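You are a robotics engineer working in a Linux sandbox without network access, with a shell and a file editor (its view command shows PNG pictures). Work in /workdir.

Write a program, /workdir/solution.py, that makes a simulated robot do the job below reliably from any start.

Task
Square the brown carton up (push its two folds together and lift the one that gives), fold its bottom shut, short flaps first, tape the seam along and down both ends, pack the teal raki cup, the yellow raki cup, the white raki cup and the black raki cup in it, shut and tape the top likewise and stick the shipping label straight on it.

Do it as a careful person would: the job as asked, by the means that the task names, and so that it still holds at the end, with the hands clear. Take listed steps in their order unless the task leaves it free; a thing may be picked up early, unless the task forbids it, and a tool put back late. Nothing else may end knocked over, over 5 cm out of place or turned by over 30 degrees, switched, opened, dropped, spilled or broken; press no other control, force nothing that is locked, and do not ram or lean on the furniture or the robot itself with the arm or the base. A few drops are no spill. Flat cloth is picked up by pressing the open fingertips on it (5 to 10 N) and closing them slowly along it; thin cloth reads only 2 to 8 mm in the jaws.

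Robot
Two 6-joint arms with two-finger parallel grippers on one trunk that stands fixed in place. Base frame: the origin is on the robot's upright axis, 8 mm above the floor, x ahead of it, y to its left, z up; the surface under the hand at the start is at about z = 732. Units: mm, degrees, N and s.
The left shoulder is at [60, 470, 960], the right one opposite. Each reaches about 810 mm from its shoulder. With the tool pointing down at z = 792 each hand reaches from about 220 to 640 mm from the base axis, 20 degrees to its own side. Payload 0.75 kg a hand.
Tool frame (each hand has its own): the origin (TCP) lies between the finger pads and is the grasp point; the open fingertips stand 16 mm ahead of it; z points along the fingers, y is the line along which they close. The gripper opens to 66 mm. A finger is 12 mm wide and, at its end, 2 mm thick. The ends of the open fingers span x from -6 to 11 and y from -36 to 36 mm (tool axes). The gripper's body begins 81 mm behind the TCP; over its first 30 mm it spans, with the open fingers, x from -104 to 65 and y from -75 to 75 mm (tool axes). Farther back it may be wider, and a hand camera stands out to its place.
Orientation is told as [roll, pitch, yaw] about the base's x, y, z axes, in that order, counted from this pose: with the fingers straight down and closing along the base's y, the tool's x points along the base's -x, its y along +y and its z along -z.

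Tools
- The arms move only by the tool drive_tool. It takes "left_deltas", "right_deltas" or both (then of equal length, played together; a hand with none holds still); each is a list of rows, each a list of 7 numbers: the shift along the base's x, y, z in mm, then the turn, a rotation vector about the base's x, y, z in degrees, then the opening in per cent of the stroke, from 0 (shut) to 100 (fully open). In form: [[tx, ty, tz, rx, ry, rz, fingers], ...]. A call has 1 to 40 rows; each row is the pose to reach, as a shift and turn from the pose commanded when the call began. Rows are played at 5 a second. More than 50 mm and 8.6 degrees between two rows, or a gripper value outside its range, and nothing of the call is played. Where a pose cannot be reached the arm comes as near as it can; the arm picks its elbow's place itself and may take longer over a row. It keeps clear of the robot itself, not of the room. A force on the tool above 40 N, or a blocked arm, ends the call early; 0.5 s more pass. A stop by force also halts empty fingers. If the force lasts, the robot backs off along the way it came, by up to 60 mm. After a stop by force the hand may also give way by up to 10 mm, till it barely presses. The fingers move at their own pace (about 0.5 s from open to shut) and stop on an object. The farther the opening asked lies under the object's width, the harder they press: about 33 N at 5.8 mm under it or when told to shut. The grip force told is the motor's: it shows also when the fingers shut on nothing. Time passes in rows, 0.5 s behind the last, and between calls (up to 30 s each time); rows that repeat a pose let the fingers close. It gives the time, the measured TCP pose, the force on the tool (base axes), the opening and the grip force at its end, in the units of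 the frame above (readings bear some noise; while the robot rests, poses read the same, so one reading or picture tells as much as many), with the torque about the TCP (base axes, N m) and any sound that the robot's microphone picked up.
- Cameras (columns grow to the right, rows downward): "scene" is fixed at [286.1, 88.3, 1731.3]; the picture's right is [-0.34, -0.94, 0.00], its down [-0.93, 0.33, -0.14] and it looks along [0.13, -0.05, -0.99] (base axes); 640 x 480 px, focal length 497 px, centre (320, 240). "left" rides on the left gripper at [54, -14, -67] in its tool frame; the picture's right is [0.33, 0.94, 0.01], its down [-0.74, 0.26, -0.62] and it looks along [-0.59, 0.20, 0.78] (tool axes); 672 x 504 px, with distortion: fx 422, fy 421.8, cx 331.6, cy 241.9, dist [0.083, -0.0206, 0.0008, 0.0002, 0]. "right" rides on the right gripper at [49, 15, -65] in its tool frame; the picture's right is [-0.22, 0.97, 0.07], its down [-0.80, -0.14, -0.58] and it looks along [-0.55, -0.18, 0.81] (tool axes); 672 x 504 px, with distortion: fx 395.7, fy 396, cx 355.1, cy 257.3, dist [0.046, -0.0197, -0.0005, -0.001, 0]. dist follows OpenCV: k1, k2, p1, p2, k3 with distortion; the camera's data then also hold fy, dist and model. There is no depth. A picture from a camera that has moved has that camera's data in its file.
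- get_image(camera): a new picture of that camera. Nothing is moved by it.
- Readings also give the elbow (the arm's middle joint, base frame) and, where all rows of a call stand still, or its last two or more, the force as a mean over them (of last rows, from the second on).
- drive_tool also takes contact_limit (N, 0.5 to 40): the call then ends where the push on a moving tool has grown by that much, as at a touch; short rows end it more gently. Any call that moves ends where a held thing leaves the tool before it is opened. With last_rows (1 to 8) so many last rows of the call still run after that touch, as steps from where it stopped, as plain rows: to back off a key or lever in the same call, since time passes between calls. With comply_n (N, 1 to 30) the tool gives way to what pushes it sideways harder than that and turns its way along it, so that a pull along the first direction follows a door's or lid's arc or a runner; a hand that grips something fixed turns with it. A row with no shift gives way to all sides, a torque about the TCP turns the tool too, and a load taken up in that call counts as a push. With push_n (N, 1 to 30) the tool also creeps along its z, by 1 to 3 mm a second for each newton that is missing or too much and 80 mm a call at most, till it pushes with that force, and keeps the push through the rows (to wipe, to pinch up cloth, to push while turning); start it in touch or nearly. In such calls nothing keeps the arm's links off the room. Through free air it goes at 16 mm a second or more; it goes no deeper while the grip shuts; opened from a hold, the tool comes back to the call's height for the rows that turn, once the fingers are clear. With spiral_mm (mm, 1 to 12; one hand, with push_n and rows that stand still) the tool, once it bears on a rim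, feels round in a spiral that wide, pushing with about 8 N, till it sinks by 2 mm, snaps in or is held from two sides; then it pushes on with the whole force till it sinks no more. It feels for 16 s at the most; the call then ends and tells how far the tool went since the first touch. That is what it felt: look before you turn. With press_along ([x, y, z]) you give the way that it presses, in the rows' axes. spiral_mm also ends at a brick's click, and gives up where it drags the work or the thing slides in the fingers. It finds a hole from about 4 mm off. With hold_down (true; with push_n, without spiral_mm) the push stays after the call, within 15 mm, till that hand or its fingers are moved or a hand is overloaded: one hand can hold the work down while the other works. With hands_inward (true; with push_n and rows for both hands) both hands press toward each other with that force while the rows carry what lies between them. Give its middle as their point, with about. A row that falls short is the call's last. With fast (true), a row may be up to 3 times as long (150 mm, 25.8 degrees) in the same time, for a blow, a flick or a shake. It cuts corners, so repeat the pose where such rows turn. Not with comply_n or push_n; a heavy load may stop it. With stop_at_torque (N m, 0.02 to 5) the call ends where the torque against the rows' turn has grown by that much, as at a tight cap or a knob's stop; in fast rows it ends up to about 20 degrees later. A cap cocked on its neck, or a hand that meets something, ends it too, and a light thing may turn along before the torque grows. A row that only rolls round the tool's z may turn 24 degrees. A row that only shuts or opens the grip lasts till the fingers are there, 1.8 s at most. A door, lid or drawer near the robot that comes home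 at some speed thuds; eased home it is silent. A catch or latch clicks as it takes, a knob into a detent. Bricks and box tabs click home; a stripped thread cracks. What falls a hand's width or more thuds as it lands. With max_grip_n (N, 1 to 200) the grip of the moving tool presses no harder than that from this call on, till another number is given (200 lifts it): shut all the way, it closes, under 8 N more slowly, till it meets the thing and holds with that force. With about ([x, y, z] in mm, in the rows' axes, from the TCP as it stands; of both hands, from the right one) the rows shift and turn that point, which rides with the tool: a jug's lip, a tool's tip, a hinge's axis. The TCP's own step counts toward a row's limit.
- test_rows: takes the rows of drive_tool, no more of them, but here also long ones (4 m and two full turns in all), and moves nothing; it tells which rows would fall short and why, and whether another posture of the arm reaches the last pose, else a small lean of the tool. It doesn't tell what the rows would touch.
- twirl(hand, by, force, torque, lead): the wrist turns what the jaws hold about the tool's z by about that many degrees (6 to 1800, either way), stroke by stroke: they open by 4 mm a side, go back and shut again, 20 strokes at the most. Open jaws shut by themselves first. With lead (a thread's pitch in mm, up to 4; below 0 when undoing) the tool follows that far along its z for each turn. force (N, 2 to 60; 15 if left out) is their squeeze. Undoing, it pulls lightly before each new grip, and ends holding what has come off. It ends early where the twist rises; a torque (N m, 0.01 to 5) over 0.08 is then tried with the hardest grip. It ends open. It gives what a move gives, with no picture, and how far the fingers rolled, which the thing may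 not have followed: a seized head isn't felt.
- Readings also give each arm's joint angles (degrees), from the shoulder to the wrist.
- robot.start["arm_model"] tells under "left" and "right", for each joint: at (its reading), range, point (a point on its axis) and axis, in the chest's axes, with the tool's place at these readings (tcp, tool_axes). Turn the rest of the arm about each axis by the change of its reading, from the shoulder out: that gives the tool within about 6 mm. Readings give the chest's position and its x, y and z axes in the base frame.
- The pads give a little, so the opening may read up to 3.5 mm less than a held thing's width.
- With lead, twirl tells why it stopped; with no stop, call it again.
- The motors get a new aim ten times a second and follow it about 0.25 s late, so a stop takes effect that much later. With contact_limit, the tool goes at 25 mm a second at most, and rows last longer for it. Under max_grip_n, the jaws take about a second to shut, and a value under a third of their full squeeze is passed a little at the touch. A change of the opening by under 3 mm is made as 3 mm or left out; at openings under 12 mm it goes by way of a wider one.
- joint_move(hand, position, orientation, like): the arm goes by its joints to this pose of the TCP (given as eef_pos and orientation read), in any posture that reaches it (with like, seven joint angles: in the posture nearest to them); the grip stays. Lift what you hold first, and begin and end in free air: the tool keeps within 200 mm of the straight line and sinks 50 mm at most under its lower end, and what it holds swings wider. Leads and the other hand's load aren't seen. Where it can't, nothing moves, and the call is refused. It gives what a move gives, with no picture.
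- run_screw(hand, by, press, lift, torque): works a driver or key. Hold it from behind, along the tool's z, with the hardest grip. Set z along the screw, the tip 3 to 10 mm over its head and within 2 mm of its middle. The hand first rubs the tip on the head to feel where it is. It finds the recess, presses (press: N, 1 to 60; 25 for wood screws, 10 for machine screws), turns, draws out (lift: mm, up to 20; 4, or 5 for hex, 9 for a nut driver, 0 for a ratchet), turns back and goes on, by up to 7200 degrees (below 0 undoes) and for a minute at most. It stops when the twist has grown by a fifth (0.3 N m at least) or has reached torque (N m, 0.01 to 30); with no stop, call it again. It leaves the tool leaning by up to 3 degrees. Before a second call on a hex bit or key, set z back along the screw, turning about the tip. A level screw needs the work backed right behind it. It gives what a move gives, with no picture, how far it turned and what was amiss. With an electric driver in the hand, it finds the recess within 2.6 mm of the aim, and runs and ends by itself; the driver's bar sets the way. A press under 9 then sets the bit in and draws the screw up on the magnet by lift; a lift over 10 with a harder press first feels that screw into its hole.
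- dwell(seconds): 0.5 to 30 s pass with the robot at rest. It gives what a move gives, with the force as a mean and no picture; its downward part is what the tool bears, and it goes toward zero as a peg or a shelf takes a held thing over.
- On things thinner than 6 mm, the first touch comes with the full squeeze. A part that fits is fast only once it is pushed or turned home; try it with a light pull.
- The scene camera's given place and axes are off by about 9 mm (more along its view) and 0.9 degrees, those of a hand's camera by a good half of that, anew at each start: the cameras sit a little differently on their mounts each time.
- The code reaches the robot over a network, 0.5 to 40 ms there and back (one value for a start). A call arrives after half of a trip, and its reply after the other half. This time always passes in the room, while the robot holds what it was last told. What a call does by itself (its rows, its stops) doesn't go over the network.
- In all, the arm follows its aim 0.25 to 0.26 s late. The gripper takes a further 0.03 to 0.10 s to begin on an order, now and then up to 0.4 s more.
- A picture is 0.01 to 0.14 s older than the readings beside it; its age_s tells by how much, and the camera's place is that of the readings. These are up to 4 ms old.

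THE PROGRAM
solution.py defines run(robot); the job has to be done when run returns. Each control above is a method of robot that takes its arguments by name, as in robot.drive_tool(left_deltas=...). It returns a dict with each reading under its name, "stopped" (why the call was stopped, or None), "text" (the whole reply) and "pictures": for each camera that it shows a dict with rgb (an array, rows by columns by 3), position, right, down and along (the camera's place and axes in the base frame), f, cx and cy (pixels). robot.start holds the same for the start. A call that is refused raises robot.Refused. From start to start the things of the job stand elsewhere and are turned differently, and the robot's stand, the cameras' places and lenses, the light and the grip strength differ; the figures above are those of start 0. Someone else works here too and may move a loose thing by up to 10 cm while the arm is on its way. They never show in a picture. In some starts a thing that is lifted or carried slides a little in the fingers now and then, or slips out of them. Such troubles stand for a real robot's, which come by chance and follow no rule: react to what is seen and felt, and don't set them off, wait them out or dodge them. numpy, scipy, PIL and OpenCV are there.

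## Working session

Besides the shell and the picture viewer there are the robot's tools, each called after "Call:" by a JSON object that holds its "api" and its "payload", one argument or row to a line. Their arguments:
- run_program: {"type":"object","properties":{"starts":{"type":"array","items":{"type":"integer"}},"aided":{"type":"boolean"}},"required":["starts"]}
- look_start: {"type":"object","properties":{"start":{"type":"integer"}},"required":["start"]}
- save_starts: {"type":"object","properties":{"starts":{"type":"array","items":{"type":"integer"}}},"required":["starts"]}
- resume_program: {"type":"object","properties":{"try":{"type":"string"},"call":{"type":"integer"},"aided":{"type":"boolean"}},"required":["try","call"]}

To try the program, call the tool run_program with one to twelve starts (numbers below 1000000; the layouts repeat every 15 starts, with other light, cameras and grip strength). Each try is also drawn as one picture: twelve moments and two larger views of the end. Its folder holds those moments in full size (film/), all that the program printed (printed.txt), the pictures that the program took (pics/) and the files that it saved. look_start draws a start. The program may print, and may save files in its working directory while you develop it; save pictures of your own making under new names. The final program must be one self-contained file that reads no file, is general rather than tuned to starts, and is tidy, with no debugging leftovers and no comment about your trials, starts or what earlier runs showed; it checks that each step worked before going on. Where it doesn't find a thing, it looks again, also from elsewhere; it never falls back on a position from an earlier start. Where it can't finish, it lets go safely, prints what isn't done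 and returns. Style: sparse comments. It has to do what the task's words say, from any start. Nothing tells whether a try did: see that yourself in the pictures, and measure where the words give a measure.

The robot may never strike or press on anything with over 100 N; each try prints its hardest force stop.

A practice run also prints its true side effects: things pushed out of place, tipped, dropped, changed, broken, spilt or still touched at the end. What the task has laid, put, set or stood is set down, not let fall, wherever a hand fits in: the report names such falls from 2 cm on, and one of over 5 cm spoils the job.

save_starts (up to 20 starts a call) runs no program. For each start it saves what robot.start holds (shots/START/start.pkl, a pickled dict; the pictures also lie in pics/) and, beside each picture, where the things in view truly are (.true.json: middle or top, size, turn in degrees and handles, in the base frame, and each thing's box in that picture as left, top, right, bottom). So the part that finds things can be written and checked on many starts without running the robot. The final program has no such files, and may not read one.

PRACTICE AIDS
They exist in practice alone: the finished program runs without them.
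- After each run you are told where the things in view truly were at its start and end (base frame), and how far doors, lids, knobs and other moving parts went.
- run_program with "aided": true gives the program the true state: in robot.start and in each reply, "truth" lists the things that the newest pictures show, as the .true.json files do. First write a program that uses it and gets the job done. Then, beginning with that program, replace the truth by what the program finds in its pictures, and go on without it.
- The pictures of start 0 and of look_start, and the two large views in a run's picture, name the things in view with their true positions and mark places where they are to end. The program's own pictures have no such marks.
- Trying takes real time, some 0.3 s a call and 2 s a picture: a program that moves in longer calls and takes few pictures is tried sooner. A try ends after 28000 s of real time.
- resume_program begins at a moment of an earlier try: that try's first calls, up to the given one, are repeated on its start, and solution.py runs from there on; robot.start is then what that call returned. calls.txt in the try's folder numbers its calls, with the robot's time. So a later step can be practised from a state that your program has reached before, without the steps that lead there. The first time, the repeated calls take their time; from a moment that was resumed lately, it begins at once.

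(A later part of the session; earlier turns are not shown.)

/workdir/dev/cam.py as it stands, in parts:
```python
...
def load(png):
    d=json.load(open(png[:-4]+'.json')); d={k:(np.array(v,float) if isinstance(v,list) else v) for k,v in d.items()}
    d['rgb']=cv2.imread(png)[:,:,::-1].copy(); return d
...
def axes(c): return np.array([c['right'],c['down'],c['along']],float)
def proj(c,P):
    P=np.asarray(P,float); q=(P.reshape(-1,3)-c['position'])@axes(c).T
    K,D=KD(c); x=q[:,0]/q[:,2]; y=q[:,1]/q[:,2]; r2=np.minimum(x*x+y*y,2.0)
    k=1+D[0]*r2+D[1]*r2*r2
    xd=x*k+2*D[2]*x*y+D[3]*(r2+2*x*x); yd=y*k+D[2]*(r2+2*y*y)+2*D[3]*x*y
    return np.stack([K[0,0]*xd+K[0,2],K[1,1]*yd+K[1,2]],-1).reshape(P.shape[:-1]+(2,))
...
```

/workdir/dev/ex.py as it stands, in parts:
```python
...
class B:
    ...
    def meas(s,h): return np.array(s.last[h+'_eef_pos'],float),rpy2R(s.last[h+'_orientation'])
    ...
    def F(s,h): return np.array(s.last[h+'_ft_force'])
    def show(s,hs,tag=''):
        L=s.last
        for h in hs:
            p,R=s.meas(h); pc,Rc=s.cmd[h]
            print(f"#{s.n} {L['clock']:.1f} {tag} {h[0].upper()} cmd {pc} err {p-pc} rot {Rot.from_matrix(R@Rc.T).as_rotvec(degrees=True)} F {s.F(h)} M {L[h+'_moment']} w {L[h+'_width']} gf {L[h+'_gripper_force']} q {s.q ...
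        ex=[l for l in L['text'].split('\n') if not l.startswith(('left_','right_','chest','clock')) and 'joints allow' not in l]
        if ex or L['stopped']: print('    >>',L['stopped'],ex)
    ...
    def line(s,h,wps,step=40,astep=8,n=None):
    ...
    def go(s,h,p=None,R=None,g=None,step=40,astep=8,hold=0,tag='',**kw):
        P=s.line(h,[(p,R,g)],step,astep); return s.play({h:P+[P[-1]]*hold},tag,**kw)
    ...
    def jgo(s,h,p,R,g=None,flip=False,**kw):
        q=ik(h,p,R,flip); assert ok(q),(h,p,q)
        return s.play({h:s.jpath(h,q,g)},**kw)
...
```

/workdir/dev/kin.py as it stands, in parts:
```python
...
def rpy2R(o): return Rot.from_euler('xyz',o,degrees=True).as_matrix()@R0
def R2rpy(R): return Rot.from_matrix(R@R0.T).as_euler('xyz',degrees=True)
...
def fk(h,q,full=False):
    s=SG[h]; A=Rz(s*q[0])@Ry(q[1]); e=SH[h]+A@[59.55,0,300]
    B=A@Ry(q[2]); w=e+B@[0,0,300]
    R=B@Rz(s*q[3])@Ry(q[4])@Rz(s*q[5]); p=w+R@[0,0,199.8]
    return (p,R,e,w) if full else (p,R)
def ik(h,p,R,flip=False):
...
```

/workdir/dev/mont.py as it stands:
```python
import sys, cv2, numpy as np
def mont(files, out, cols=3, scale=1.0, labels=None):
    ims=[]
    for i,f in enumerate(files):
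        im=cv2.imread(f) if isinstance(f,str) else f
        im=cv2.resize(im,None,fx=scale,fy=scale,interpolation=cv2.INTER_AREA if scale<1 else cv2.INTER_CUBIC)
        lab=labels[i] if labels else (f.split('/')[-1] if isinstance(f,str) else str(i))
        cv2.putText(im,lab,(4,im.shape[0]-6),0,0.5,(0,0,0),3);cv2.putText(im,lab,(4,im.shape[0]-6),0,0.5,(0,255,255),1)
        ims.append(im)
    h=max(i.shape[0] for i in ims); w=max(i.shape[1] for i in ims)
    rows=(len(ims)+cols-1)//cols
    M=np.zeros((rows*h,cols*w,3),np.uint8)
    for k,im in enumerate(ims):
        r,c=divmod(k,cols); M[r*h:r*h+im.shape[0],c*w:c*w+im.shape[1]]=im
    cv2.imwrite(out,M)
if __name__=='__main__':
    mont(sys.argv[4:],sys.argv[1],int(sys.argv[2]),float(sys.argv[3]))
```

```bash
cd /workdir; head -12 runs/006_start7/printed.txt; python3 dev/mont.py view/a.png 3 .9 runs/006_start7/my/h*.png; python3 - <<'E'
import sys; sys.path.insert(0,'/workdir/dev')
from ex import *
L=pickle.load(open(f'runs/005_start7/log.pkl','rb'))
for h in H:
  for i in list(range(2,54,4) if h=='left' else range(54,105,4)):
    c,r=L[i]; print(h,c[h][0],np.array(r[h+'_eef_pos'])-c[h][0],Rot.from_matrix(rpy2R(r[h+'_orientation'])@c[h][1].T).as_rotvec(degrees=True),np.delete(r[h+'_joint angles'],2))
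E
```

```text
arr [430. 150. 900.] e [-3.3 -1.1 -2. ] [-0.1  1.8 -0.6] dq [-0.3  0.3 -0.6  2.5  2.1 -2.3] F [ 1.6 -1.5 -0.5]
hold [430. 150. 900.] e [-4.3 -0.5 -2.1] [-0.1  1.8 -0.9] dq [-0.3  0.2 -0.4  2.8  2.  -2.8] F [ 1.2 -1.7  0.2]
dwell [430. 150. 900.] e [-4.3 -0.5 -2.1] [-0.1  1.8 -0.9] dq [-0.3  0.2 -0.4  2.8  2.  -2.8] F [ 1.3 -1.5 -1. ]
s [430. 150. 906.] e [-6.2  0.7 -6.1] [ 0.3  2.2 -1.2] dq [-0.3  0.4  0.   3.1  1.9 -3.3] F [ 1.1 -0.9 -1.5]
s [430. 150. 912.] e [-7.8  2.2 -8.9] [ 0.5  2.4 -1.2] dq [-0.3  0.5  0.5  3.   1.8 -3.4] F [-0.2  0.2 -1.4]
s [430. 150. 918.] e [-7.4  2.  -8.6] [ 0.5  2.4 -1.2] dq [-0.4  0.5  0.4  3.1  1.9 -3.4] F [ 0.   0.2 -1.8]
s [430. 150. 924.] e [-6.6  1.4 -7.7] [ 0.4  2.4 -1.3] dq [-0.4  0.5  0.2  3.   2.1 -3.2] F [-0.3  1.  -2.5]
s [430. 150. 918.] e [-4.7  0.1 -0.3] [-0.1  1.8 -0.8] dq [-0.4 -0.1 -0.3  2.6  2.3 -2.5] F [ 0.7 -0.5  0.1]
s [430. 150. 912.] e [-3.  -1.   6.7] [-0.6  1.1 -1. ] dq [-0.4 -0.7 -0.5  2.7  2.2 -2.7] F [ 0.8 -0.8  0.9]
s [430. 150. 906.] e [-2.3 -1.5  9.2] [-0.9  0.9 -0.9] dq [-0.4 -0.9 -0.7  2.7  2.2 -2.6] F [-0.3 -0.5  0.7]
s [430. 150. 900.] e [-2.8 -1.5  8.7] [-0.8  0.9 -1. ] dq [-0.4 -1.  -0.6  2.8  2.3 -2.9] F [ 0.7 -0.1  0.9]
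s [430. 150. 894.] e [-3.1 -1.1  8.4] [-0.8  0.9 -1. ] dq [-0.4 -1.  -0.5  2.8  2.2 -2.8] F [-0.4 -0.1  0.5]
left [297.8 117.2 923.3] [0.4 2.  9.1] [-0.9  0.6 -0.4] [ 60.6   3.1 116.3 -17.6  36.2  30.4]
left [405.2  82.5 893. ] [-0.9  3.2 -5.5] [ 0.9  2.4 -0.6] [ 55.3  24.5  94.6 -28.3  42.5  -9.6]
left [ 328.1  -27.7 1035.1] [-3.3 -1.3  1.6] [ 0.3 -0.2 -0.5] [ 60.4  45.6  23.6   4.7 102.6  60.5]
left [292.6  61.3 963. ] [-4.6  3.8 -7.8] [ 1.7  0.2 -0.8] [ 63.1  10.2 100.1  -7.5  49.   73.3]
left [ 384.6  103.7 1006.5] [-0.3  2.9  2.4] [-0.6  1.8  0.2] [ 46.7  30.2  56.3   3.7  97.8 -19.7]
left [514.6 134.7 881.5] [-4.   0.2 -9.1] [ 1.3  3.3 -1. ] [  27.8   36.5   77.3   32.5   53.5 -108.5]
left [330.1  11.6 939.2] [0.6 1.9 6.3] [-0.6 -0.7 -0.2] [62.4 27.9 73.4 -9.  66.4 72.6]
left [442.1  59.9 971.2] [-1.1  3.7  0.7] [1.5 2.5 1. ] [ 53.9  38.8  50.8 -20.1  85.  -92.1]
left [277.6   2.4 964. ] [0.4 4.1 2.3] [ 0.5 -0.6 -0.2] [ 68.9  25.1  73.8 -11.2  71.7  83.6]
left [310.7  87.6 971.5] [-2.4 -1.4 -0.6] [ 0.2  0.1 -0.5] [56.7  8.2 99.3  1.2 52.2 48.2]
left [458.9  93.9 957.9] [-2.7 -2.5 -8.3] [ 2.3  3.  -0. ] [  45.7   32.2   65.    -5.8   71.4 -105.8]
left [402.   26.7 961. ] [-2.6  2.2  0.9] [-0.   0.4  0.6] [46.1 41.7 46.9 18.  88.7 34. ]
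left [341.6  60.6 950.4] [ 0.6  1.3 -5.3] [ 0.2  1.6 -0.5] [57.1 27.2 73.5 -4.5 76.2 13.8]
right [ 487.6 -144.2  909.9] [-1.9 -3.4 -3. ] [-0.2  1.5 -0.8] [ 27.3  47.5  49.7  27.1  93.1 -54.9]
right [325.8 -33.6 978.5] [-1.3 -0.9 -2.6] [0.  0.5 0. ] [ 66.5  44.7  40.4 -21.4 108.4  -0.9]
right [ 375.6 -100.1  905.4] [-1.6 -1.6 -7.7] [-1.1  0.7 -0.5] [38.9 21.4 98.2 35.8 50.1 -1. ]
right [263.2  10.9 994.8] [  2.2  -0.4 -10.2] [-2.6 -0.  -0.7] [ 74.1  18.6  84.3 -23.3  56.3 120. ]
right [ 536.3 -122.7 1047.2] [ 1.5 -2.3 -4.6] [-1.4  2.6 -0.6] [  34.9   39.1   36.3    2.8   86.  -151.8]
right [ 346.6 -133.9  895.7] [-2.8  1.2 -5.5] [-0.2  1.  -0.1] [ 50.8  11.8 111.4  -3.2  36.3  -8. ]
right [326.4   4.1 878.6] [ 1.3 -2.1  1.7] [-1.1 -0.7 -0.5] [ 69.7  30.4  87.8 -37.5  46.  114.6]
right [ 442.8  -88.6 1065.6] [-1.8  3.  -3.9] [-0.1  2.3  0.1] [ 52.2  41.5  28.1 -20.1 105.6 -92.8]
right [369.7 -37.3 960.1] [-1.1 -4.6 -4.4] [-1.1 -0.1  0.1] [52.6 24.2 77.9  4.8 61.4 54.7]
right [ 375.8 -128.9  970.1] [-1.4 -4.9 -2.5] [ 0.3  1.3 -0.6] [ 53.   16.5  87.1 -15.1  69.9 -19.8]
right [ 515.8 -174.1  954.5] [  0.1  -1.4 -11.1] [-0.2  2.5 -0.1] [ 28.4  34.6  62.3  12.7  76.4 -90.3]
right [445.4 -91.8 955.6] [-2.7 -2.5 -4.7] [-0.1  2.2 -0.3] [ 53.   34.5  63.1 -24.   79.  -75.1]
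right [477.5 -92.3 889.4] [-3.2 -5.  -4.2] [-0.6  2.6 -0.5] [  40.7   38.3   66.7    3.8   65.1 -104.6]
```

View /workdir/view/a.png

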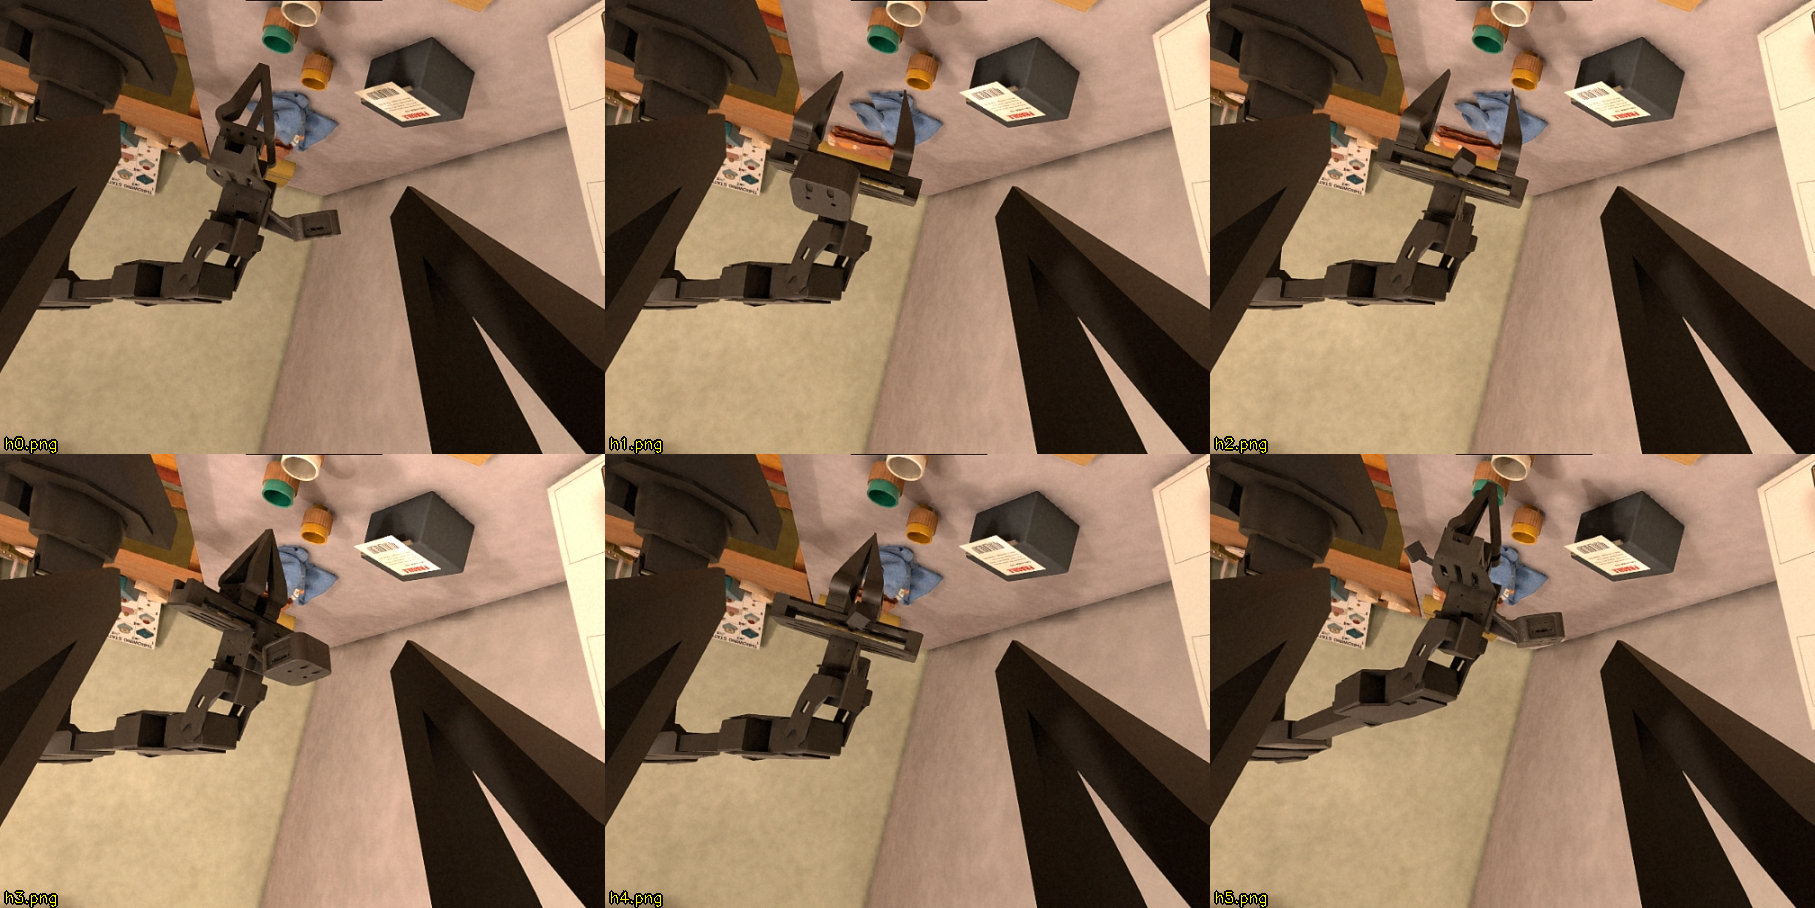

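```bash
cd /workdir; cat > dev/fitarm2.py <<'E'
import sys; sys.path.insert(0,'/workdir/dev')
from ex import *; from mont import mont
from scipy.optimize import least_squares
np.set_printoptions(precision=2)
def true_tool(h,z,p,R):
    p,R=fk(h,ik(h,p,R)+z[:6]); return p+z[6:9],R
def true_cam(h,z,c):
    st=c['state']; p=np.array(st[h+'_eef_pos']);R=rpy2R(st[h+'_orientation']); m=(R.T@(c['position']-p),R.T@axes(c).T)
    p,R=true_tool(h,z,p,R); c=dict(c); c['position']=p+R@(m[0]+z[9:12]); A=R@Rot.from_rotvec(z[12:15],degrees=True).as_matrix()@m[1]
    c['right'],c['down'],c['along']=A.T; c['tool']=(p,R); return c
if __name__=='__main__':
  ims=[];cal={}
  for s in(7,3,14):
    for h in H:
        out,P=pickle.load(open(f'runs/005_start{s}/fit.pkl','rb')); V=[v for v in out.values() if v['h']==h and v['res']<.8]
        sd=np.r_[[5]*6,[5]*6,[1]*3]
        fun=lambda z:np.concatenate([((proj(true_cam(h,z,v['c']),P[v['good']])-v['q'][v['good']])*v['n'][v['good']]).sum(1) for v in V]+[z/sd])
        r=least_squares(fun,np.zeros(15),loss='soft_l1',max_nfev=30); r=least_squares(fun,r.x,loss='cauchy',f_scale=.7,max_nfev=30)
        print(s,h,np.percentile(np.abs(r.fun),[50,90]),r.x); cal[s,h]=r.x
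        c=true_cam(h,r.x,load(f'runs/005_start{s}/my/{h}01.png')); p,R=c['tool']; im=c['rgb'][:,:,::-1].copy()
        for sg in(1,-1):
            Q=np.array([[-6,33*sg,16],[6,33*sg,16],[6,35*sg,16],[-6,35*sg,16]])@R.T+p
            cv2.polylines(im,[proj(c,Q).round().astype(np.int32)],True,(0,255,0))
        ims.append(im)
  pickle.dump(cal,open('dev/cal.pkl','wb')); mont(ims,'view/a.png',3,.9)
E
python3 dev/fitarm2.py
```

```text
7 left [0.23 0.9 ] [ 1.06  0.09  0.19 -3.37  1.35  0.89  6.03 -2.26 -0.09 -3.72  0.32  7.93  0.22 -0.05 -0.13]
7 right [0.19 0.56] [ 1.05 -0.09  0.17 -3.26 -0.68 -4.57 -1.38  1.83 -0.73  1.47 -1.28 -5.42  0.13 -0.2  -0.39]
3 left [0.21 0.54] [ 0.46 -0.19  0.55 -1.8   1.76  1.85  8.12 -2.   -0.11  5.19  0.35  0.66 -0.15 -0.63  0.11]
3 right [0.2  0.71] [ 1.53  0.34 -0.57 -4.75 -0.54 -0.79 -4.72  3.06 -1.77  3.6  -2.75  6.64 -0.38 -0.65 -0.16]
14 left [0.23 0.66] [-0.22  0.27 -0.37  0.42 -0.45 -2.85 -3.64  0.04  0.    6.91  1.93  1.29 -0.24 -0.69  0.05]
14 right [0.2  0.73] [-0.54  0.13 -0.25  1.61  0.26  0.58 -0.17 -1.33  0.2  -5.5   1.07  4.2  -0.13 -0.39 -0.1 ]
```

View /workdir/view/a.png

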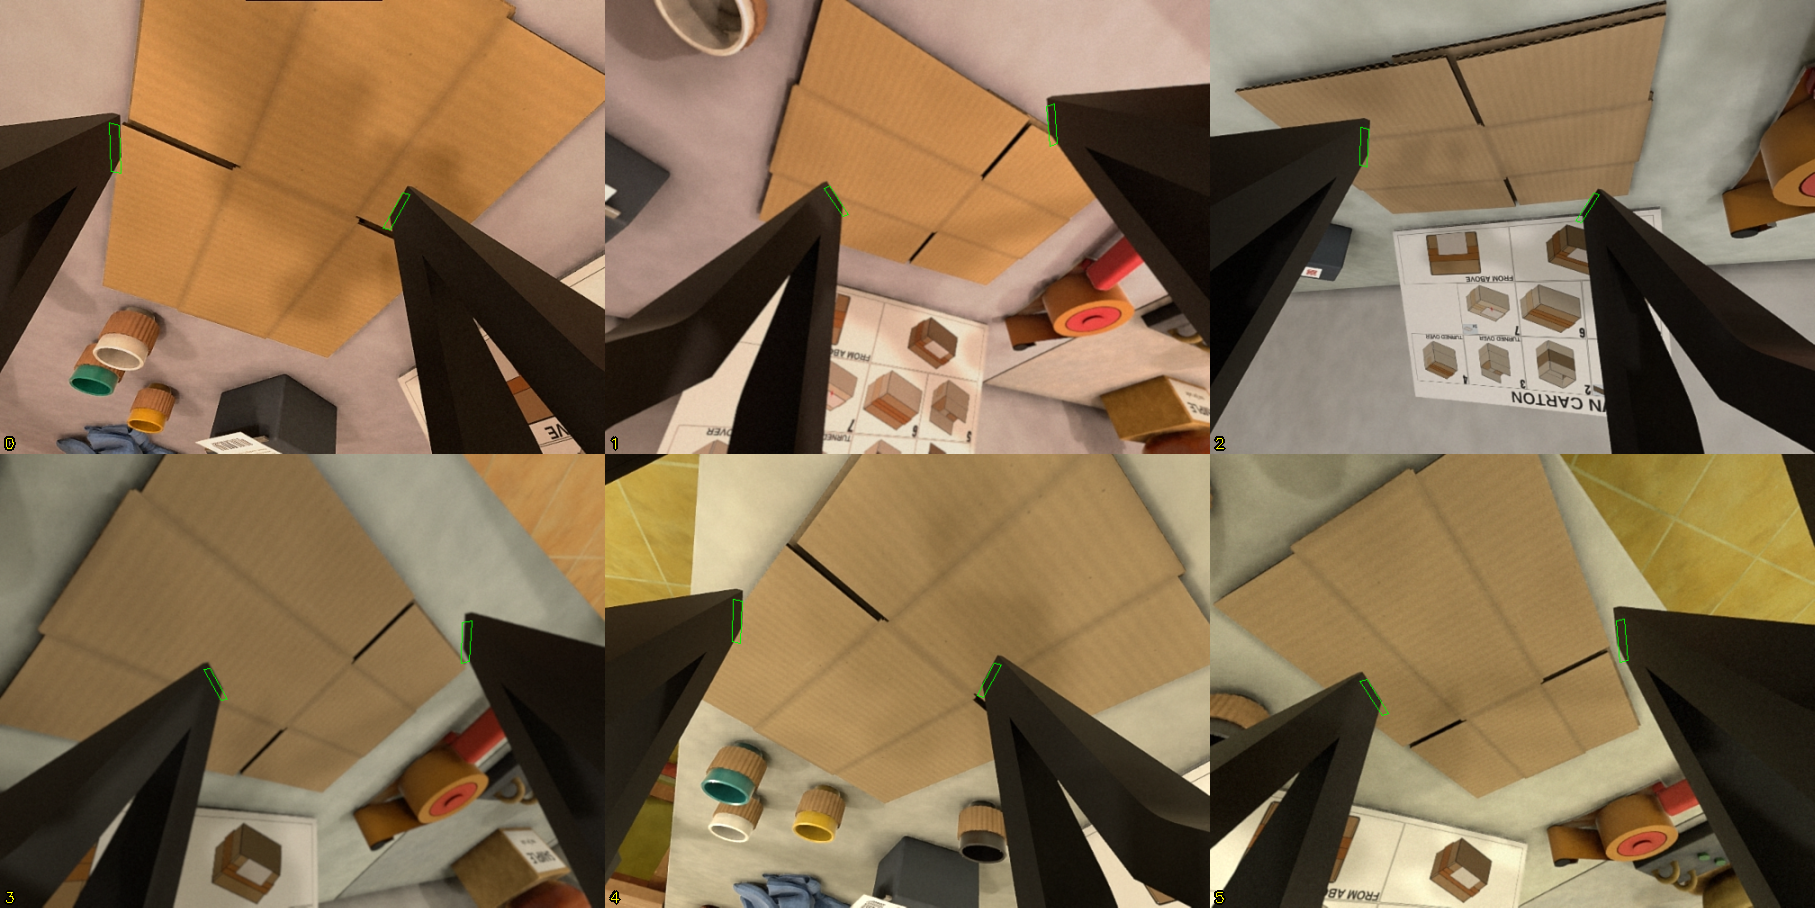

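```bash
cd /workdir; cat > dev/grid.py <<'E'
import sys; sys.path.insert(0,'/workdir/dev')
from ex import *
def rect(c,o,a,b,ra,rb,s=3,step=20,gam=1.):
    A,Bq=np.meshgrid(np.arange(ra[0],ra[1],1/s),np.arange(rb[0],rb[1],1/s))
    uv=proj(c,np.array(o)+A[...,None]*np.array(a)+Bq[...,None]*np.array(b)).astype(np.float32)
    im=cv2.remap(c['rgb'],uv[...,0],uv[...,1],cv2.INTER_CUBIC)[:,:,::-1]; im=(255*(im/255.)**gam).astype(np.uint8).copy(); ov=im.copy()
    for x in range(int(np.ceil(ra[0]/step))*step,ra[1],step):
        X=int((x-ra[0])*s); cv2.line(ov,(X,0),(X,9999),(0,255,0)); cv2.putText(ov,str(x),(X+2,12),0,.4,(255,255,0)); cv2.putText(im,str(x),(X+2,12),0,.4,(255,255,0))
    for y in range(int(np.ceil(rb[0]/step))*step,rb[1],step):
        Y=int((y-rb[0])*s); cv2.line(ov,(0,Y),(9999,Y),(0,255,0)); cv2.putText(ov,str(y),(2,Y-2),0,.4,(255,255,0)); cv2.putText(im,str(y),(2,Y-2),0,.4,(255,255,0))
    return cv2.addWeighted(im,.7,ov,.3,0)
E
python3 - <<'E'
import sys; sys.path.insert(0,'/workdir/dev')
from grid import *; from fitarm2 import *
cal=pickle.load(open('dev/cal.pkl','rb')); ims=[]
for n,ax in((5,0),(2,1),(1,1)):
    c=true_cam('left',cal[7,'left'],load(f'runs/006_start7/my/h{n}.png')); st=c['state']
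    p,R=true_tool('right',cal[7,'right'],np.array(st['right_eef_pos']),rpy2R(st['right_orientation']))
    ims.append(rect(c,p,R[:,ax],R[:,2],(-130,100),(-240,30),2.8,20,.55))
mont(ims,'view/a.png',3)
E
```

```text
(no output)
```

View /workdir/view/a.png

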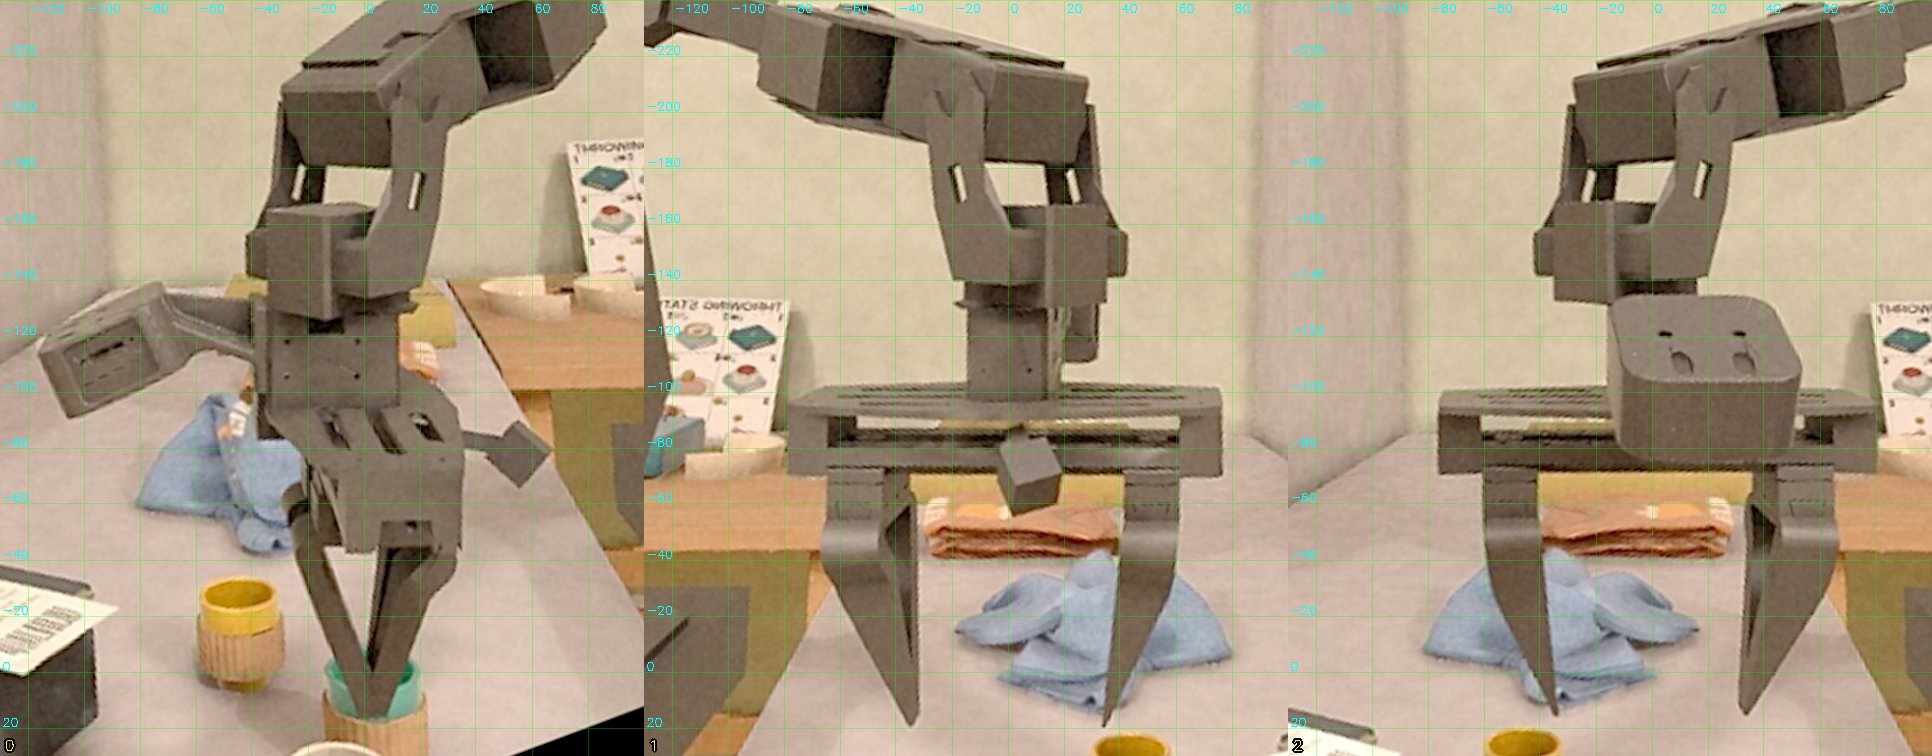

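```bash
cd /workdir
cat > solution.py <<'E'
import sys; sys.path.insert(0,'/workdir/dev')
from ex import *
def run(robot):
    b=B(robot,False); h='left'
    for p,R in(([320,120,850.],rpy2R([0,-25,-50])),([330,60,850.],rpy2R([15,-35,-80]))):
        p=np.array(p)
        b.last=robot.joint_move(hand=h,position=list(map(float,p)),orientation=list(map(float,R2rpy(R)))); b.cmd[h]=(p,R); b.show([h],'jm')
        b.go(h,g=0)
        b.go(h,p+[0,0,-65]);b.show([h])
        p=p+[0,0,-75]
        for d in([0,0,0],[0,0,-8],[0,0,-16],[0,0,-24],[0,0,-32],[20,0,-32],[-20,0,-32],[0,10,-32],[0,-10,-32],[0,0,-24],[0,0,-16],[0,0,-8],[0,0,0],[0,0,20]):
            b.go(h,p+d,step=5,hold=4); b.show([h])
        pickle.dump(b.log,open(f'log{p[1]:.0f}.pkl','wb'))
        b.go(h,p+[0,0,-30],step=4,contact_limit=4); b.show([h],'touch')
        b.go(h,hold=3); b.show([h],'still')
        b.go(h,b.cmd[h][0]+[0,0,60]); b.show([h],'up')
        print(robot.test_rows(left_deltas=[[500,0,0,0,0,0,0]])['text'])
        b.log=[]
E
```

```text
(no output)
```

Call:
{"api": "run_program", "payload": {
  "starts": [7],
  "aided": true
}}

```text
start 7: the program ran to its end; ended at 68 s after 42 calls; force stops 8, the hardest at 62 N; side effects: none; picture: runs/007_start7/film.png
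truly, at the start (base frame, mm): brown carton middle [472.0, 71.0, 751.0], turned -90.0 degrees; teal raki cup middle [374.0, -305.0, 774.0], turned -58.0 degrees; brown carton inside top [432.0, 71.0, 823.0], turned -90.0 degrees; yellow raki cup middle [446.0, -394.0, 774.0], turned 70.0 degrees; white raki cup middle [393.0, -216.0, 774.0], turned 126.0 degrees; black raki cup middle [278.0, -176.0, 774.0], turned 14.0 degrees; shipping label middle [570.0, -307.0, 825.0], turned -116.0 degrees; brown carton left bottom flap middle [394.0, 96.0, 758.0], turned to 0.0 degrees (shut 90.0, open 0.0); brown carton front bottom flap middle [390.0, 70.0, 751.0], turned to 0.0 degrees (shut 90.0, open 0.0); brown carton back bottom flap middle [391.0, -69.0, 760.0], turned to 0.0 degrees (shut 90.0, open 0.0); brown carton left wall middle [472.0, 96.0, 758.0], turned to 2.0 degrees (shut 90.0, open 0.0); brown carton back wall middle [473.0, -69.0, 760.0], turned to 178.0 degrees (shut 90.0, open 0.0); label feeder middle [594.0, -319.0, 787.0], turned -116.0 degrees; brown carton right wall middle [473.0, -94.0, 754.0], turned to 2.0 degrees (shut 90.0, open 0.0); brown carton left top flap middle [549.0, 97.0, 758.0], turned to 0.0 degrees (shut 90.0, open 0.0); brown carton front top flap middle [553.0, 71.0, 751.0], turned to 0.0 degrees (shut 90.0, open 0.0)
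truly, at the end (base frame, mm): brown carton middle [472.0, 71.0, 751.0], turned -90.0 degrees; teal raki cup middle [374.0, -305.0, 774.0], turned -58.0 degrees; brown carton inside top [432.0, 71.0, 823.0], turned -90.0 degrees; yellow raki cup middle [446.0, -394.0, 774.0], turned 70.0 degrees; white raki cup middle [393.0, -216.0, 774.0], turned 126.0 degrees; black raki cup middle [278.0, -176.0, 774.0], turned 14.0 degrees; shipping label middle [570.0, -307.0, 825.0], turned -116.0 degrees; brown carton front bottom flap middle [390.0, 70.0, 751.0], turned to 0.0 degrees (shut 90.0, open 0.0); brown carton left bottom flap middle [394.0, 96.0, 758.0], turned to 0.0 degrees (shut 90.0, open 0.0); brown carton back bottom flap middle [391.0, -69.0, 760.0], turned to 0.0 degrees (shut 90.0, open 0.0); brown carton left wall middle [472.0, 96.0, 758.0], turned to 2.0 degrees (shut 90.0, open 0.0); brown carton back wall middle [473.0, -69.0, 760.0], turned to 178.0 degrees (shut 90.0, open 0.0); brown carton right wall middle [473.0, -94.0, 754.0], turned to 2.0 degrees (shut 90.0, open 0.0); brown carton left top flap middle [549.0, 97.0, 758.0], turned to 0.0 degrees (shut 90.0, open 0.0); brown carton front top flap middle [553.0, 71.0, 751.0], turned to 0.0 degrees (shut 90.0, open 0.0); brown carton back top flap middle [554.0, -68.0, 760.0], turned to 0.0 degrees (shut 90.0, open 0.0)
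truly, parts that move: brown carton left bottom flap turns from 90 (shut) to 0 (open) degrees: 0 at the start, 0 to 0 on the way, 0 at the end; brown carton front bottom flap turns from 90 (shut) to 0 (open) degrees: 0 at the start, 0 to 0 on the way, 0 at the end; brown carton back bottom flap turns from 90 (shut) to 0 (open) degrees: 0 at the start, 0 to 0 on the way, 0 at the end; brown carton left wall turns from 90 (shut) to 0 (open) degrees: 2 at the start, 2 to 2 on the way, 2 at the end; brown carton back wall turns from 90 (shut) to 0 (open) degrees: 178 at the start, 178 to 178 on the way, 178 at the end; brown carton right wall turns from 90 (shut) to 0 (open) degrees: 2 at the start, 2 to 2 on the way, 2 at the end; brown carton left top flap turns from 90 (shut) to 0 (open) degrees: 0 at the start, 0 to 0 on the way, 0 at the end; brown carton front top flap turns from 90 (shut) to 0 (open) degrees: 0 at the start, 0 to 0 on the way, 0 at the end
.0 q [ 57.1  30.4 117.6   0.3  -3.9 -17.8]
    >> None ['stops so far: 8, the hardest at 62 N']
#29 50.6  L cmd [330.  70. 743.] err [-10.8  -2.8  29.4] rot [ 0.9  1.9 -2.5] F [-1.5 -3.4  2.4] M [-0.06, -0.01, -0.01] w 0.2 gf 0.1 q [ 56.7  30.4 117.6 -18.7  -4.   -1.6]
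    >> None ['stops so far: 8, the hardest at 62 N']
#30 52.8  L cmd [330.  50. 743.] err [-0.8  7.6 31. ] rot [ 1.1  2.2 -0.7] F [-1.9  1.8  0.7] M [-0.02, -0.01, 0.0] w 0.0 gf 0.0 q [ 56.7  31.5 114.2 -16.3  -1.3  -2.5]
    >> None ['stops so far: 8, the hardest at 62 N']
#31 54.7  L cmd [330.  60. 751.] err [-4.5  2.8 23.4] rot [ 1.8  2.2 -1.4] F [ 1.4 -2.1 -1.4] M [0.01, 0.03, -0.01] w 0.0 gf 0.0 q [ 56.7  30.8 115.4 -19.2  -1.2  -0.4]
    >> None ['stops so far: 8, the hardest at 62 N']
#32 56.5  L cmd [330.  60. 759.] err [-2.9  3.5 23.7] rot [ 1.5  1.9 -1. ] F [ 1.2 -1.9 -2.1] M [-0.01, 0.0, 0.0] w 0.0 gf 0.0 q [ 56.6  29.5 115.7 -23.1  -0.5   3.7]
    >> None ['stops so far: 8, the hardest at 62 N']
#33 58.9  L cmd [330.  60. 767.] err [-2.2  5.2 22.6] rot [ 1.7  1.8 -0.4] F [ 0.8 -0.6 -1.6] M [-0.05, 0.06, -0.04] w 0.0 gf 0.0 q [ 56.6  28.3 115.9 -22.3   0.6   3.3]
    >> None ['stops so far: 8, the hardest at 62 N']
#34 60.7  L cmd [330.  60. 775.] err [-6.9  6.9 19.4] rot [ 2.4  2.5 -0.9] F [-0.9 -0.6 -1.1] M [-0.01, -0.02, 0.0] w 0.0 gf 0.0 q [ 56.9  27.1 116.2  -0.5   2.4 -18.7]
    >> None ['stops so far: 8, the hardest at 62 N']
#35 62.8  L cmd [330.  60. 795.] err [-7.5  6.  19.4] rot [ 2.6  2.3 -1.4] F [-1.   0.4 -1.2] M [-0.03, 0.0, -0.05] w 0.0 gf 0.1 q [ 56.9  24.1 115.9   0.6   5.8 -20.2]
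    >> None ['stops so far: 8, the hardest at 62 N']
#36 66.0 touch L cmd [330.  60. 745.] err [-4.4  2.3 31.9] rot [ 1.2  1.5 -1.1] F [-0.2  0.9  0.8] M [0.02, 0.02, -0.01] w 0.0 gf 0.1 q [ 56.9  30.4 115.9   1.   -2.2 -20.4]
    >> None ['stops so far: 8, the hardest at 62 N']
#37 67.3 still L cmd [330.  60. 745.] err [-4.4  2.2 32. ] rot [ 1.2  1.5 -1.2] F [-1.2  0.4  0.7] M [0.03, 0.06, 0.02] w 0.0 gf 0.0 q [ 56.9  30.4 115.9   1.   -2.2 -20.4]
    >> None ['stops so far: 8, the hardest at 62 N']
#38 68.2 up L cmd [330.  60. 805.] err [-6.6  6.2 18.6] rot [ 2.3  2.3 -1. ] F [-1.2  1.  -1.9] M [-0.04, 0.0, 0.04] w 0.0 gf 0.0 q [ 56.9  22.8 115.9  -0.9   6.9 -18.3]
    >> None ['stops so far: 8, the hardest at 62 N']
left hand would fall short: row 1 (row 1: joint 2 at its end (1 is at the shoulder); short by 189.0 mm and 0.0 degrees; no clear posture reaches the last pose from here)
```

```bash
cd /workdir; grep -v "None \['stops" runs/007_start7/printed.txt | head -24 | cut -c1-260 | sed 's/ w [0-9.]* gf [0-9.]*//'
```

```text
#0 2.3 jm L cmd [320. 120. 850.] err [ -4.1   0.8 -12.2] rot [ 1.4  1.  -0.3] F [ 0.8 -1.9 -0.9] M [-0.01, 0.02, -0.04] q [ 54.6  16.1 118.5  -4.8  22.4   8.3]
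#2 4.3  L cmd [320. 120. 785.] err [-3.1 -0.2 -1.2] rot [ 0.3  0.4 -0.2] F [ 0.5 -0.2  0.5] M [0.01, 0.0, -0.02] q [ 54.5  24.1 120.3  -8.4  11.3  12.1]
#3 6.1  L cmd [320. 120. 775.] err [-3.3 -0.2 -2.5] rot [ 0.3  0.4 -0.4] F [ 1.2 -0.4  0.3] M [0.08, 0.02, -0.01] q [ 54.5  26.  120.3  -9.9   9.4  13.5]
#4 7.8  L cmd [320. 120. 767.] err [-3.   0.   3.6] rot [ 0.1  0.2 -0.2] F [-10.1  10.3  22.6] M [0.32, 0.24, 0.0] q [ 54.5  26.3 120.4 -11.4   8.8  15.1]
#5 9.0  L cmd [320.7 122.4 771.1] err [0. 0. 0.] rot [0. 0. 0.] F [0.8 2.7 4. ] M [0.07, 0.0, -0.02] q [ 53.9  26.1 120.6 -11.6   8.6  15.4]
    >> stopped in row 4 (left hand): the force on the tool passed its limit at 48 N (the readings are from after the stop); the commanded pose is now the measured one ['stops so far: 1, the hardest at 48 N', 'stopped in row 4 (left hand): the force on the tool
#6 10.5  L cmd [318.8 120.6 771. ] err [0. 0. 0.] rot [0. 0. 0.] F [-1.1  1.9  5.9] M [0.08, 0.04, 0.01] q [ 54.4  26.2 120.6 -14.1   8.4  18.1]
    >> stopped in row 6 (left hand): the force on the tool passed its limit at 52 N (the readings are from after the stop); the commanded pose is now the measured one ['stops so far: 2, the hardest at 52 N', 'stopped in row 6 (left hand): the force on the tool
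#7 12.0  L cmd [319.7 120.2 770.8] err [0. 0. 0.] rot [0. 0. 0.] F [-0.9  1.3  6.1] M [0.03, 0.06, 0.0] q [ 54.6  26.3 120.8 -20.2   7.7  24.1]
    >> stopped in row 5 (left hand): the force on the tool passed its limit at 51 N (the readings are from after the stop); the commanded pose is now the measured one ['stops so far: 3, the hardest at 52 N', 'stopped in row 5 (left hand): the force on the tool
#8 13.4  L cmd [320.  120.  770.8] err [0. 0. 0.] rot [0. 0. 0.] F [-3.   0.9  6.8] M [0.07, 0.1, -0.05] q [ 54.5  26.3 120.7 -18.2   7.9  21.6]
    >> stopped in row 5 (left hand): the force on the tool passed its limit at 54 N (the readings are from after the stop); the commanded pose is now the measured one ['stops so far: 4, the hardest at 54 N', 'stopped in row 5 (left hand): the force on the tool
#9 15.2  L cmd [319.6 119.3 770.9] err [0. 0. 0.] rot [0. 0. 0.] F [-0.6  2.   5. ] M [0.0, 0.04, -0.02] q [ 55.2  26.3 122.1 -43.7   5.5  49.2]
    >> stopped in row 7 (left hand): the force on the tool passed its limit at 50 N (the readings are from after the stop); the commanded pose is now the measured one ['stops so far: 5, the hardest at 54 N', 'stopped in row 7 (left hand): the force on the tool
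#10 16.7  L cmd [319.1 119.3 770.8] err [0. 0. 0.] rot [0. 0. 0.] F [0.3 0.3 4.6] M [0.03, 0.01, -0.02] q [ 55.3  26.2 123.1 -67.9   4.   73.8]
    >> stopped in row 5 (left hand): the force on the tool passed its limit at 62 N (the readings are from after the stop); the commanded pose is now the measured one ['stops so far: 6, the hardest at 62 N', 'stopped in row 5 (left hand): the force on the tool
#11 18.3  L cmd [319.7 117.8 770.5] err [0. 0. 0.] rot [0. 0. 0.] F [-1.7  3.1  5.5] M [0.1, 0.04, 0.04] q [ 55.5  26.4 122.9 -72.1   4.4  78.9]
    >> stopped in row 4 (left hand): the force on the tool passed its limit at 51 N (the readings are from after the stop); the commanded pose is now the measured one ['stops so far: 7, the hardest at 62 N', 'stopped in row 4 (left hand): the force on the tool
#12 19.9  L cmd [318.9 117.2 769.2] err [0. 0. 0.] rot [0. 0. 0.] F [1.6 0.5 3.5] M [-0.05, 0.0, -0.01] q [  55.5   26.6  123.8 -104.7    4.   112.4]
    >> stopped in row 6 (left hand): the force on the tool passed its limit at 45 N (the readings are from after the stop); the commanded pose is now the measured one ['stops so far: 8, the hardest at 62 N', 'stopped in row 6 (left hand): the force on the tool
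#13 21.9  L cmd [320. 120. 759.] err [-0.9 -3.6  8.9] rot [-0.5 -0.2 -0.4] F [-7.3 11.4 16.6] M [0.17, 0.16, 0.02] q [  55.4   26.9  123.9 -120.4    4.1  127.8]
#14 23.6  L cmd [320. 120. 767.] err [-0.7 -3.4  1.7] rot [-0.4 -0.  -0.3] F [ 0.9 -2.3  2.4] M [-0.04, -0.02, 0.02] q [  55.3   26.8  123.8 -115.8    3.9  123.3]
#15 25.3  L cmd [320. 120. 775.] err [-1.7 -1.5 -5.2] rot [ 0.2  0.4 -0.2] F [ 0.8 -0.9 -2. ] M [0.02, 0.0, 0.01] q [ 55.3  26.4 123.9 -98.4   3.5 106. ]
#16 27.5  L cmd [320. 120. 795.] err [-1.2  1.2 -6.1] rot [0.6 0.4 0.2] F [ 0.8 -1.  -1.5] M [-0.06, 0.02, 0.0] q [ 55.2  22.9 124.1 -51.4   4.9  59. ]
```

```bash
cd /workdir; grep -o "short[^']*" runs/007_start7/printed.txt | head -5; grep -E "^#(17|18|19|20|21|22|23|24) " runs/007_start7/printed.txt | cut -c1-130;  grep -A1 -E "^#(17|2[2-4]) " runs/007_start7/printed.txt | grep '>>' | cut -c1-400
cat > solution.py <<'E'
import sys; sys.path.insert(0,'/workdir/dev')
from ex import *
def run(robot):
    b=B(robot,False); h='left'
    def rep(t):
        pm,Rm=b.meas(h); print(t,'e',pm-b.cmd[h][0],'dq',ik(h,pm,Rm)-ik(h,*b.cmd[h]),'F',b.F(h),b.last['stopped'] or '',file=f)
    f=open('out.txt','w')
    p,R=np.array([470,-20,850.]),rpy2R([0,-25,-50])
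    b.last=robot.joint_move(hand=h,position=list(map(float,p)),orientation=list(map(float,R2rpy(R)))); b.cmd[h]=(p,R); rep('jm')
    b.go(h,g=0); rep('g')
    p=p+[0,0,-50];b.go(h,p);rep('dn')
    for i in range(20):
        p=p+[0,0,-3]; b.go(h,p,hold=4); rep(p)
        if b.F(h)[2]>11: break
    for d in([4,3,0],[8,6,0],[12,9,0],[16,12,0],[0,0,0],[-8,-6,0],[0,0,0],[3,-4,0],[6,-8,0],[0,0,0],[-3,4,0],[-6,8,0],[0,0,0],[0,0,3],[0,0,6],[0,0,9],[0,0,12],[0,0,15],[0,0,20],[0,0,30]):
        b.go(h,p+d,step=5,hold=4); rep(d)
    b.go(h,p+[0,0,100])
    b.jgo(h,[380,0,900],rpy2R([0,-30,-60]))
    for x in(380,340,300,260,220):
      for R in (rpy2R([0,-60,-90]),rpy2R([0,-60,-60]),rpy2R([0,-45,-30])):
        P=b.line(h,[([x,60,960],R)],n=5)+[(np.array([x,60,z]),R,0) for z in range(950,740,-10)]
        p0,Ra=b.cmd[h]
        t=robot.test_rows(left_deltas=[[float(x) for x in (*(p-p0),*Rot.from_matrix(R@Ra.T).as_rotvec(degrees=True),g)] for p,R,g in P])['text']
        import re
        m=re.search(r'rows? (\d+)',t)
        print(x,R2rpy(R),P[int(m.group(1))-1][0] if m else None,t[t.find('('):][:100],file=f)
    f.close()
E
```

```text
short: row 1 (row 1: joint 2 at its end (1 is at the shoulder); short by 157.0 mm and 0.0 degrees; no clear posture reaches the last pose from here)
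short by 29.0 mm and 0.0 degrees)", 
short by 5.0 mm and 0.0 degrees)", 
short: row 1 (row 1: joint 2 at its end (1 is at the shoulder); short by 189.0 mm and 0.0 degrees; no clear posture reaches the last pose from here)
#17 29.9 touch L cmd [319.  119.1 769. ] err [0. 0. 0.] rot [0. 0. 0.] F [ 1.5 -3.   1. ] M [-0.06, 0.02, -0.01] w 0.2 gf 0.5 q [ 
#18 31.2 still L cmd [319.  119.1 769. ] err [0.1 0.  0.1] rot [ 0.1  0.1 -0. ] F [-0.6 -2.   2.6] M [-0.06, -0.01, 0.0] w 0.3 gf 
#19 32.5 up L cmd [319.  119.1 829. ] err [-2.5  4.1 -9.6] rot [ 1.3  0.5 -0.6] F [ 0.4 -0.7 -1.4] M [0.0, -0.02, -0.04] w 0.0 gf 
#19 33.7 jm L cmd [330.  60. 850.] err [-2.1  8.3 -8.4] rot [1.5 0.9 0.2] F [-0.9  1.3  0.1] M [0.0, 0.04, 0.02] w 0.0 gf 0.1 q [ 
#21 35.5  L cmd [330.  60. 785.] err [ 0.7  3.9 24.5] rot [0.8 0.7 0.1] F [-0.9  0.6  0. ] M [0.01, 0.01, -0.01] w 0.0 gf 0.0 q [ 
#22 37.3  L cmd [330.  60. 775.] err [ 0.3  2.9 24.9] rot [ 0.8  1.  -0.5] F [0.  0.1 0.7] M [0.04, -0.03, 0.01] w 0.0 gf 0.1 q [ 
#23 39.0  L cmd [330.  60. 767.] err [-1.4  4.3 24.1] rot [ 1.5  1.5 -0.6] F [-0.1  0.9  1.5] M [0.06, -0.04, 0.0] w 0.0 gf 0.1 q 
#24 39.8  L cmd [330.  60. 759.] err [-1.4  4.3 32.1] rot [ 1.5  1.5 -0.5] F [-0.8  0.6  1.7] M [0.03, 0.02, 0.03] w 0.0 gf 0.1 q 
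    >> stopped in row 9 (left hand): the force on the tool changed by as much as was asked; the commanded pose now lies on the row's line, as far along as the tool got ['stops so far: 8, the hardest at 62 N', "stopped in row 9 (left hand): the force on the tool changed by as much as was asked; the commanded pose now lies on the row's line, as far along as the tool got"]
    >> None ['stops so far: 8, the hardest at 62 N']
    >> None ['stops so far: 8, the hardest at 62 N']
    >> None ["left hand out of reach, approached as far as the arm can: row 1 (row 1: the arm can't take that pose from this posture; short by 5.0 mm and 0.0 degrees)", 'stops so far: 8, the hardest at 62 N']
```

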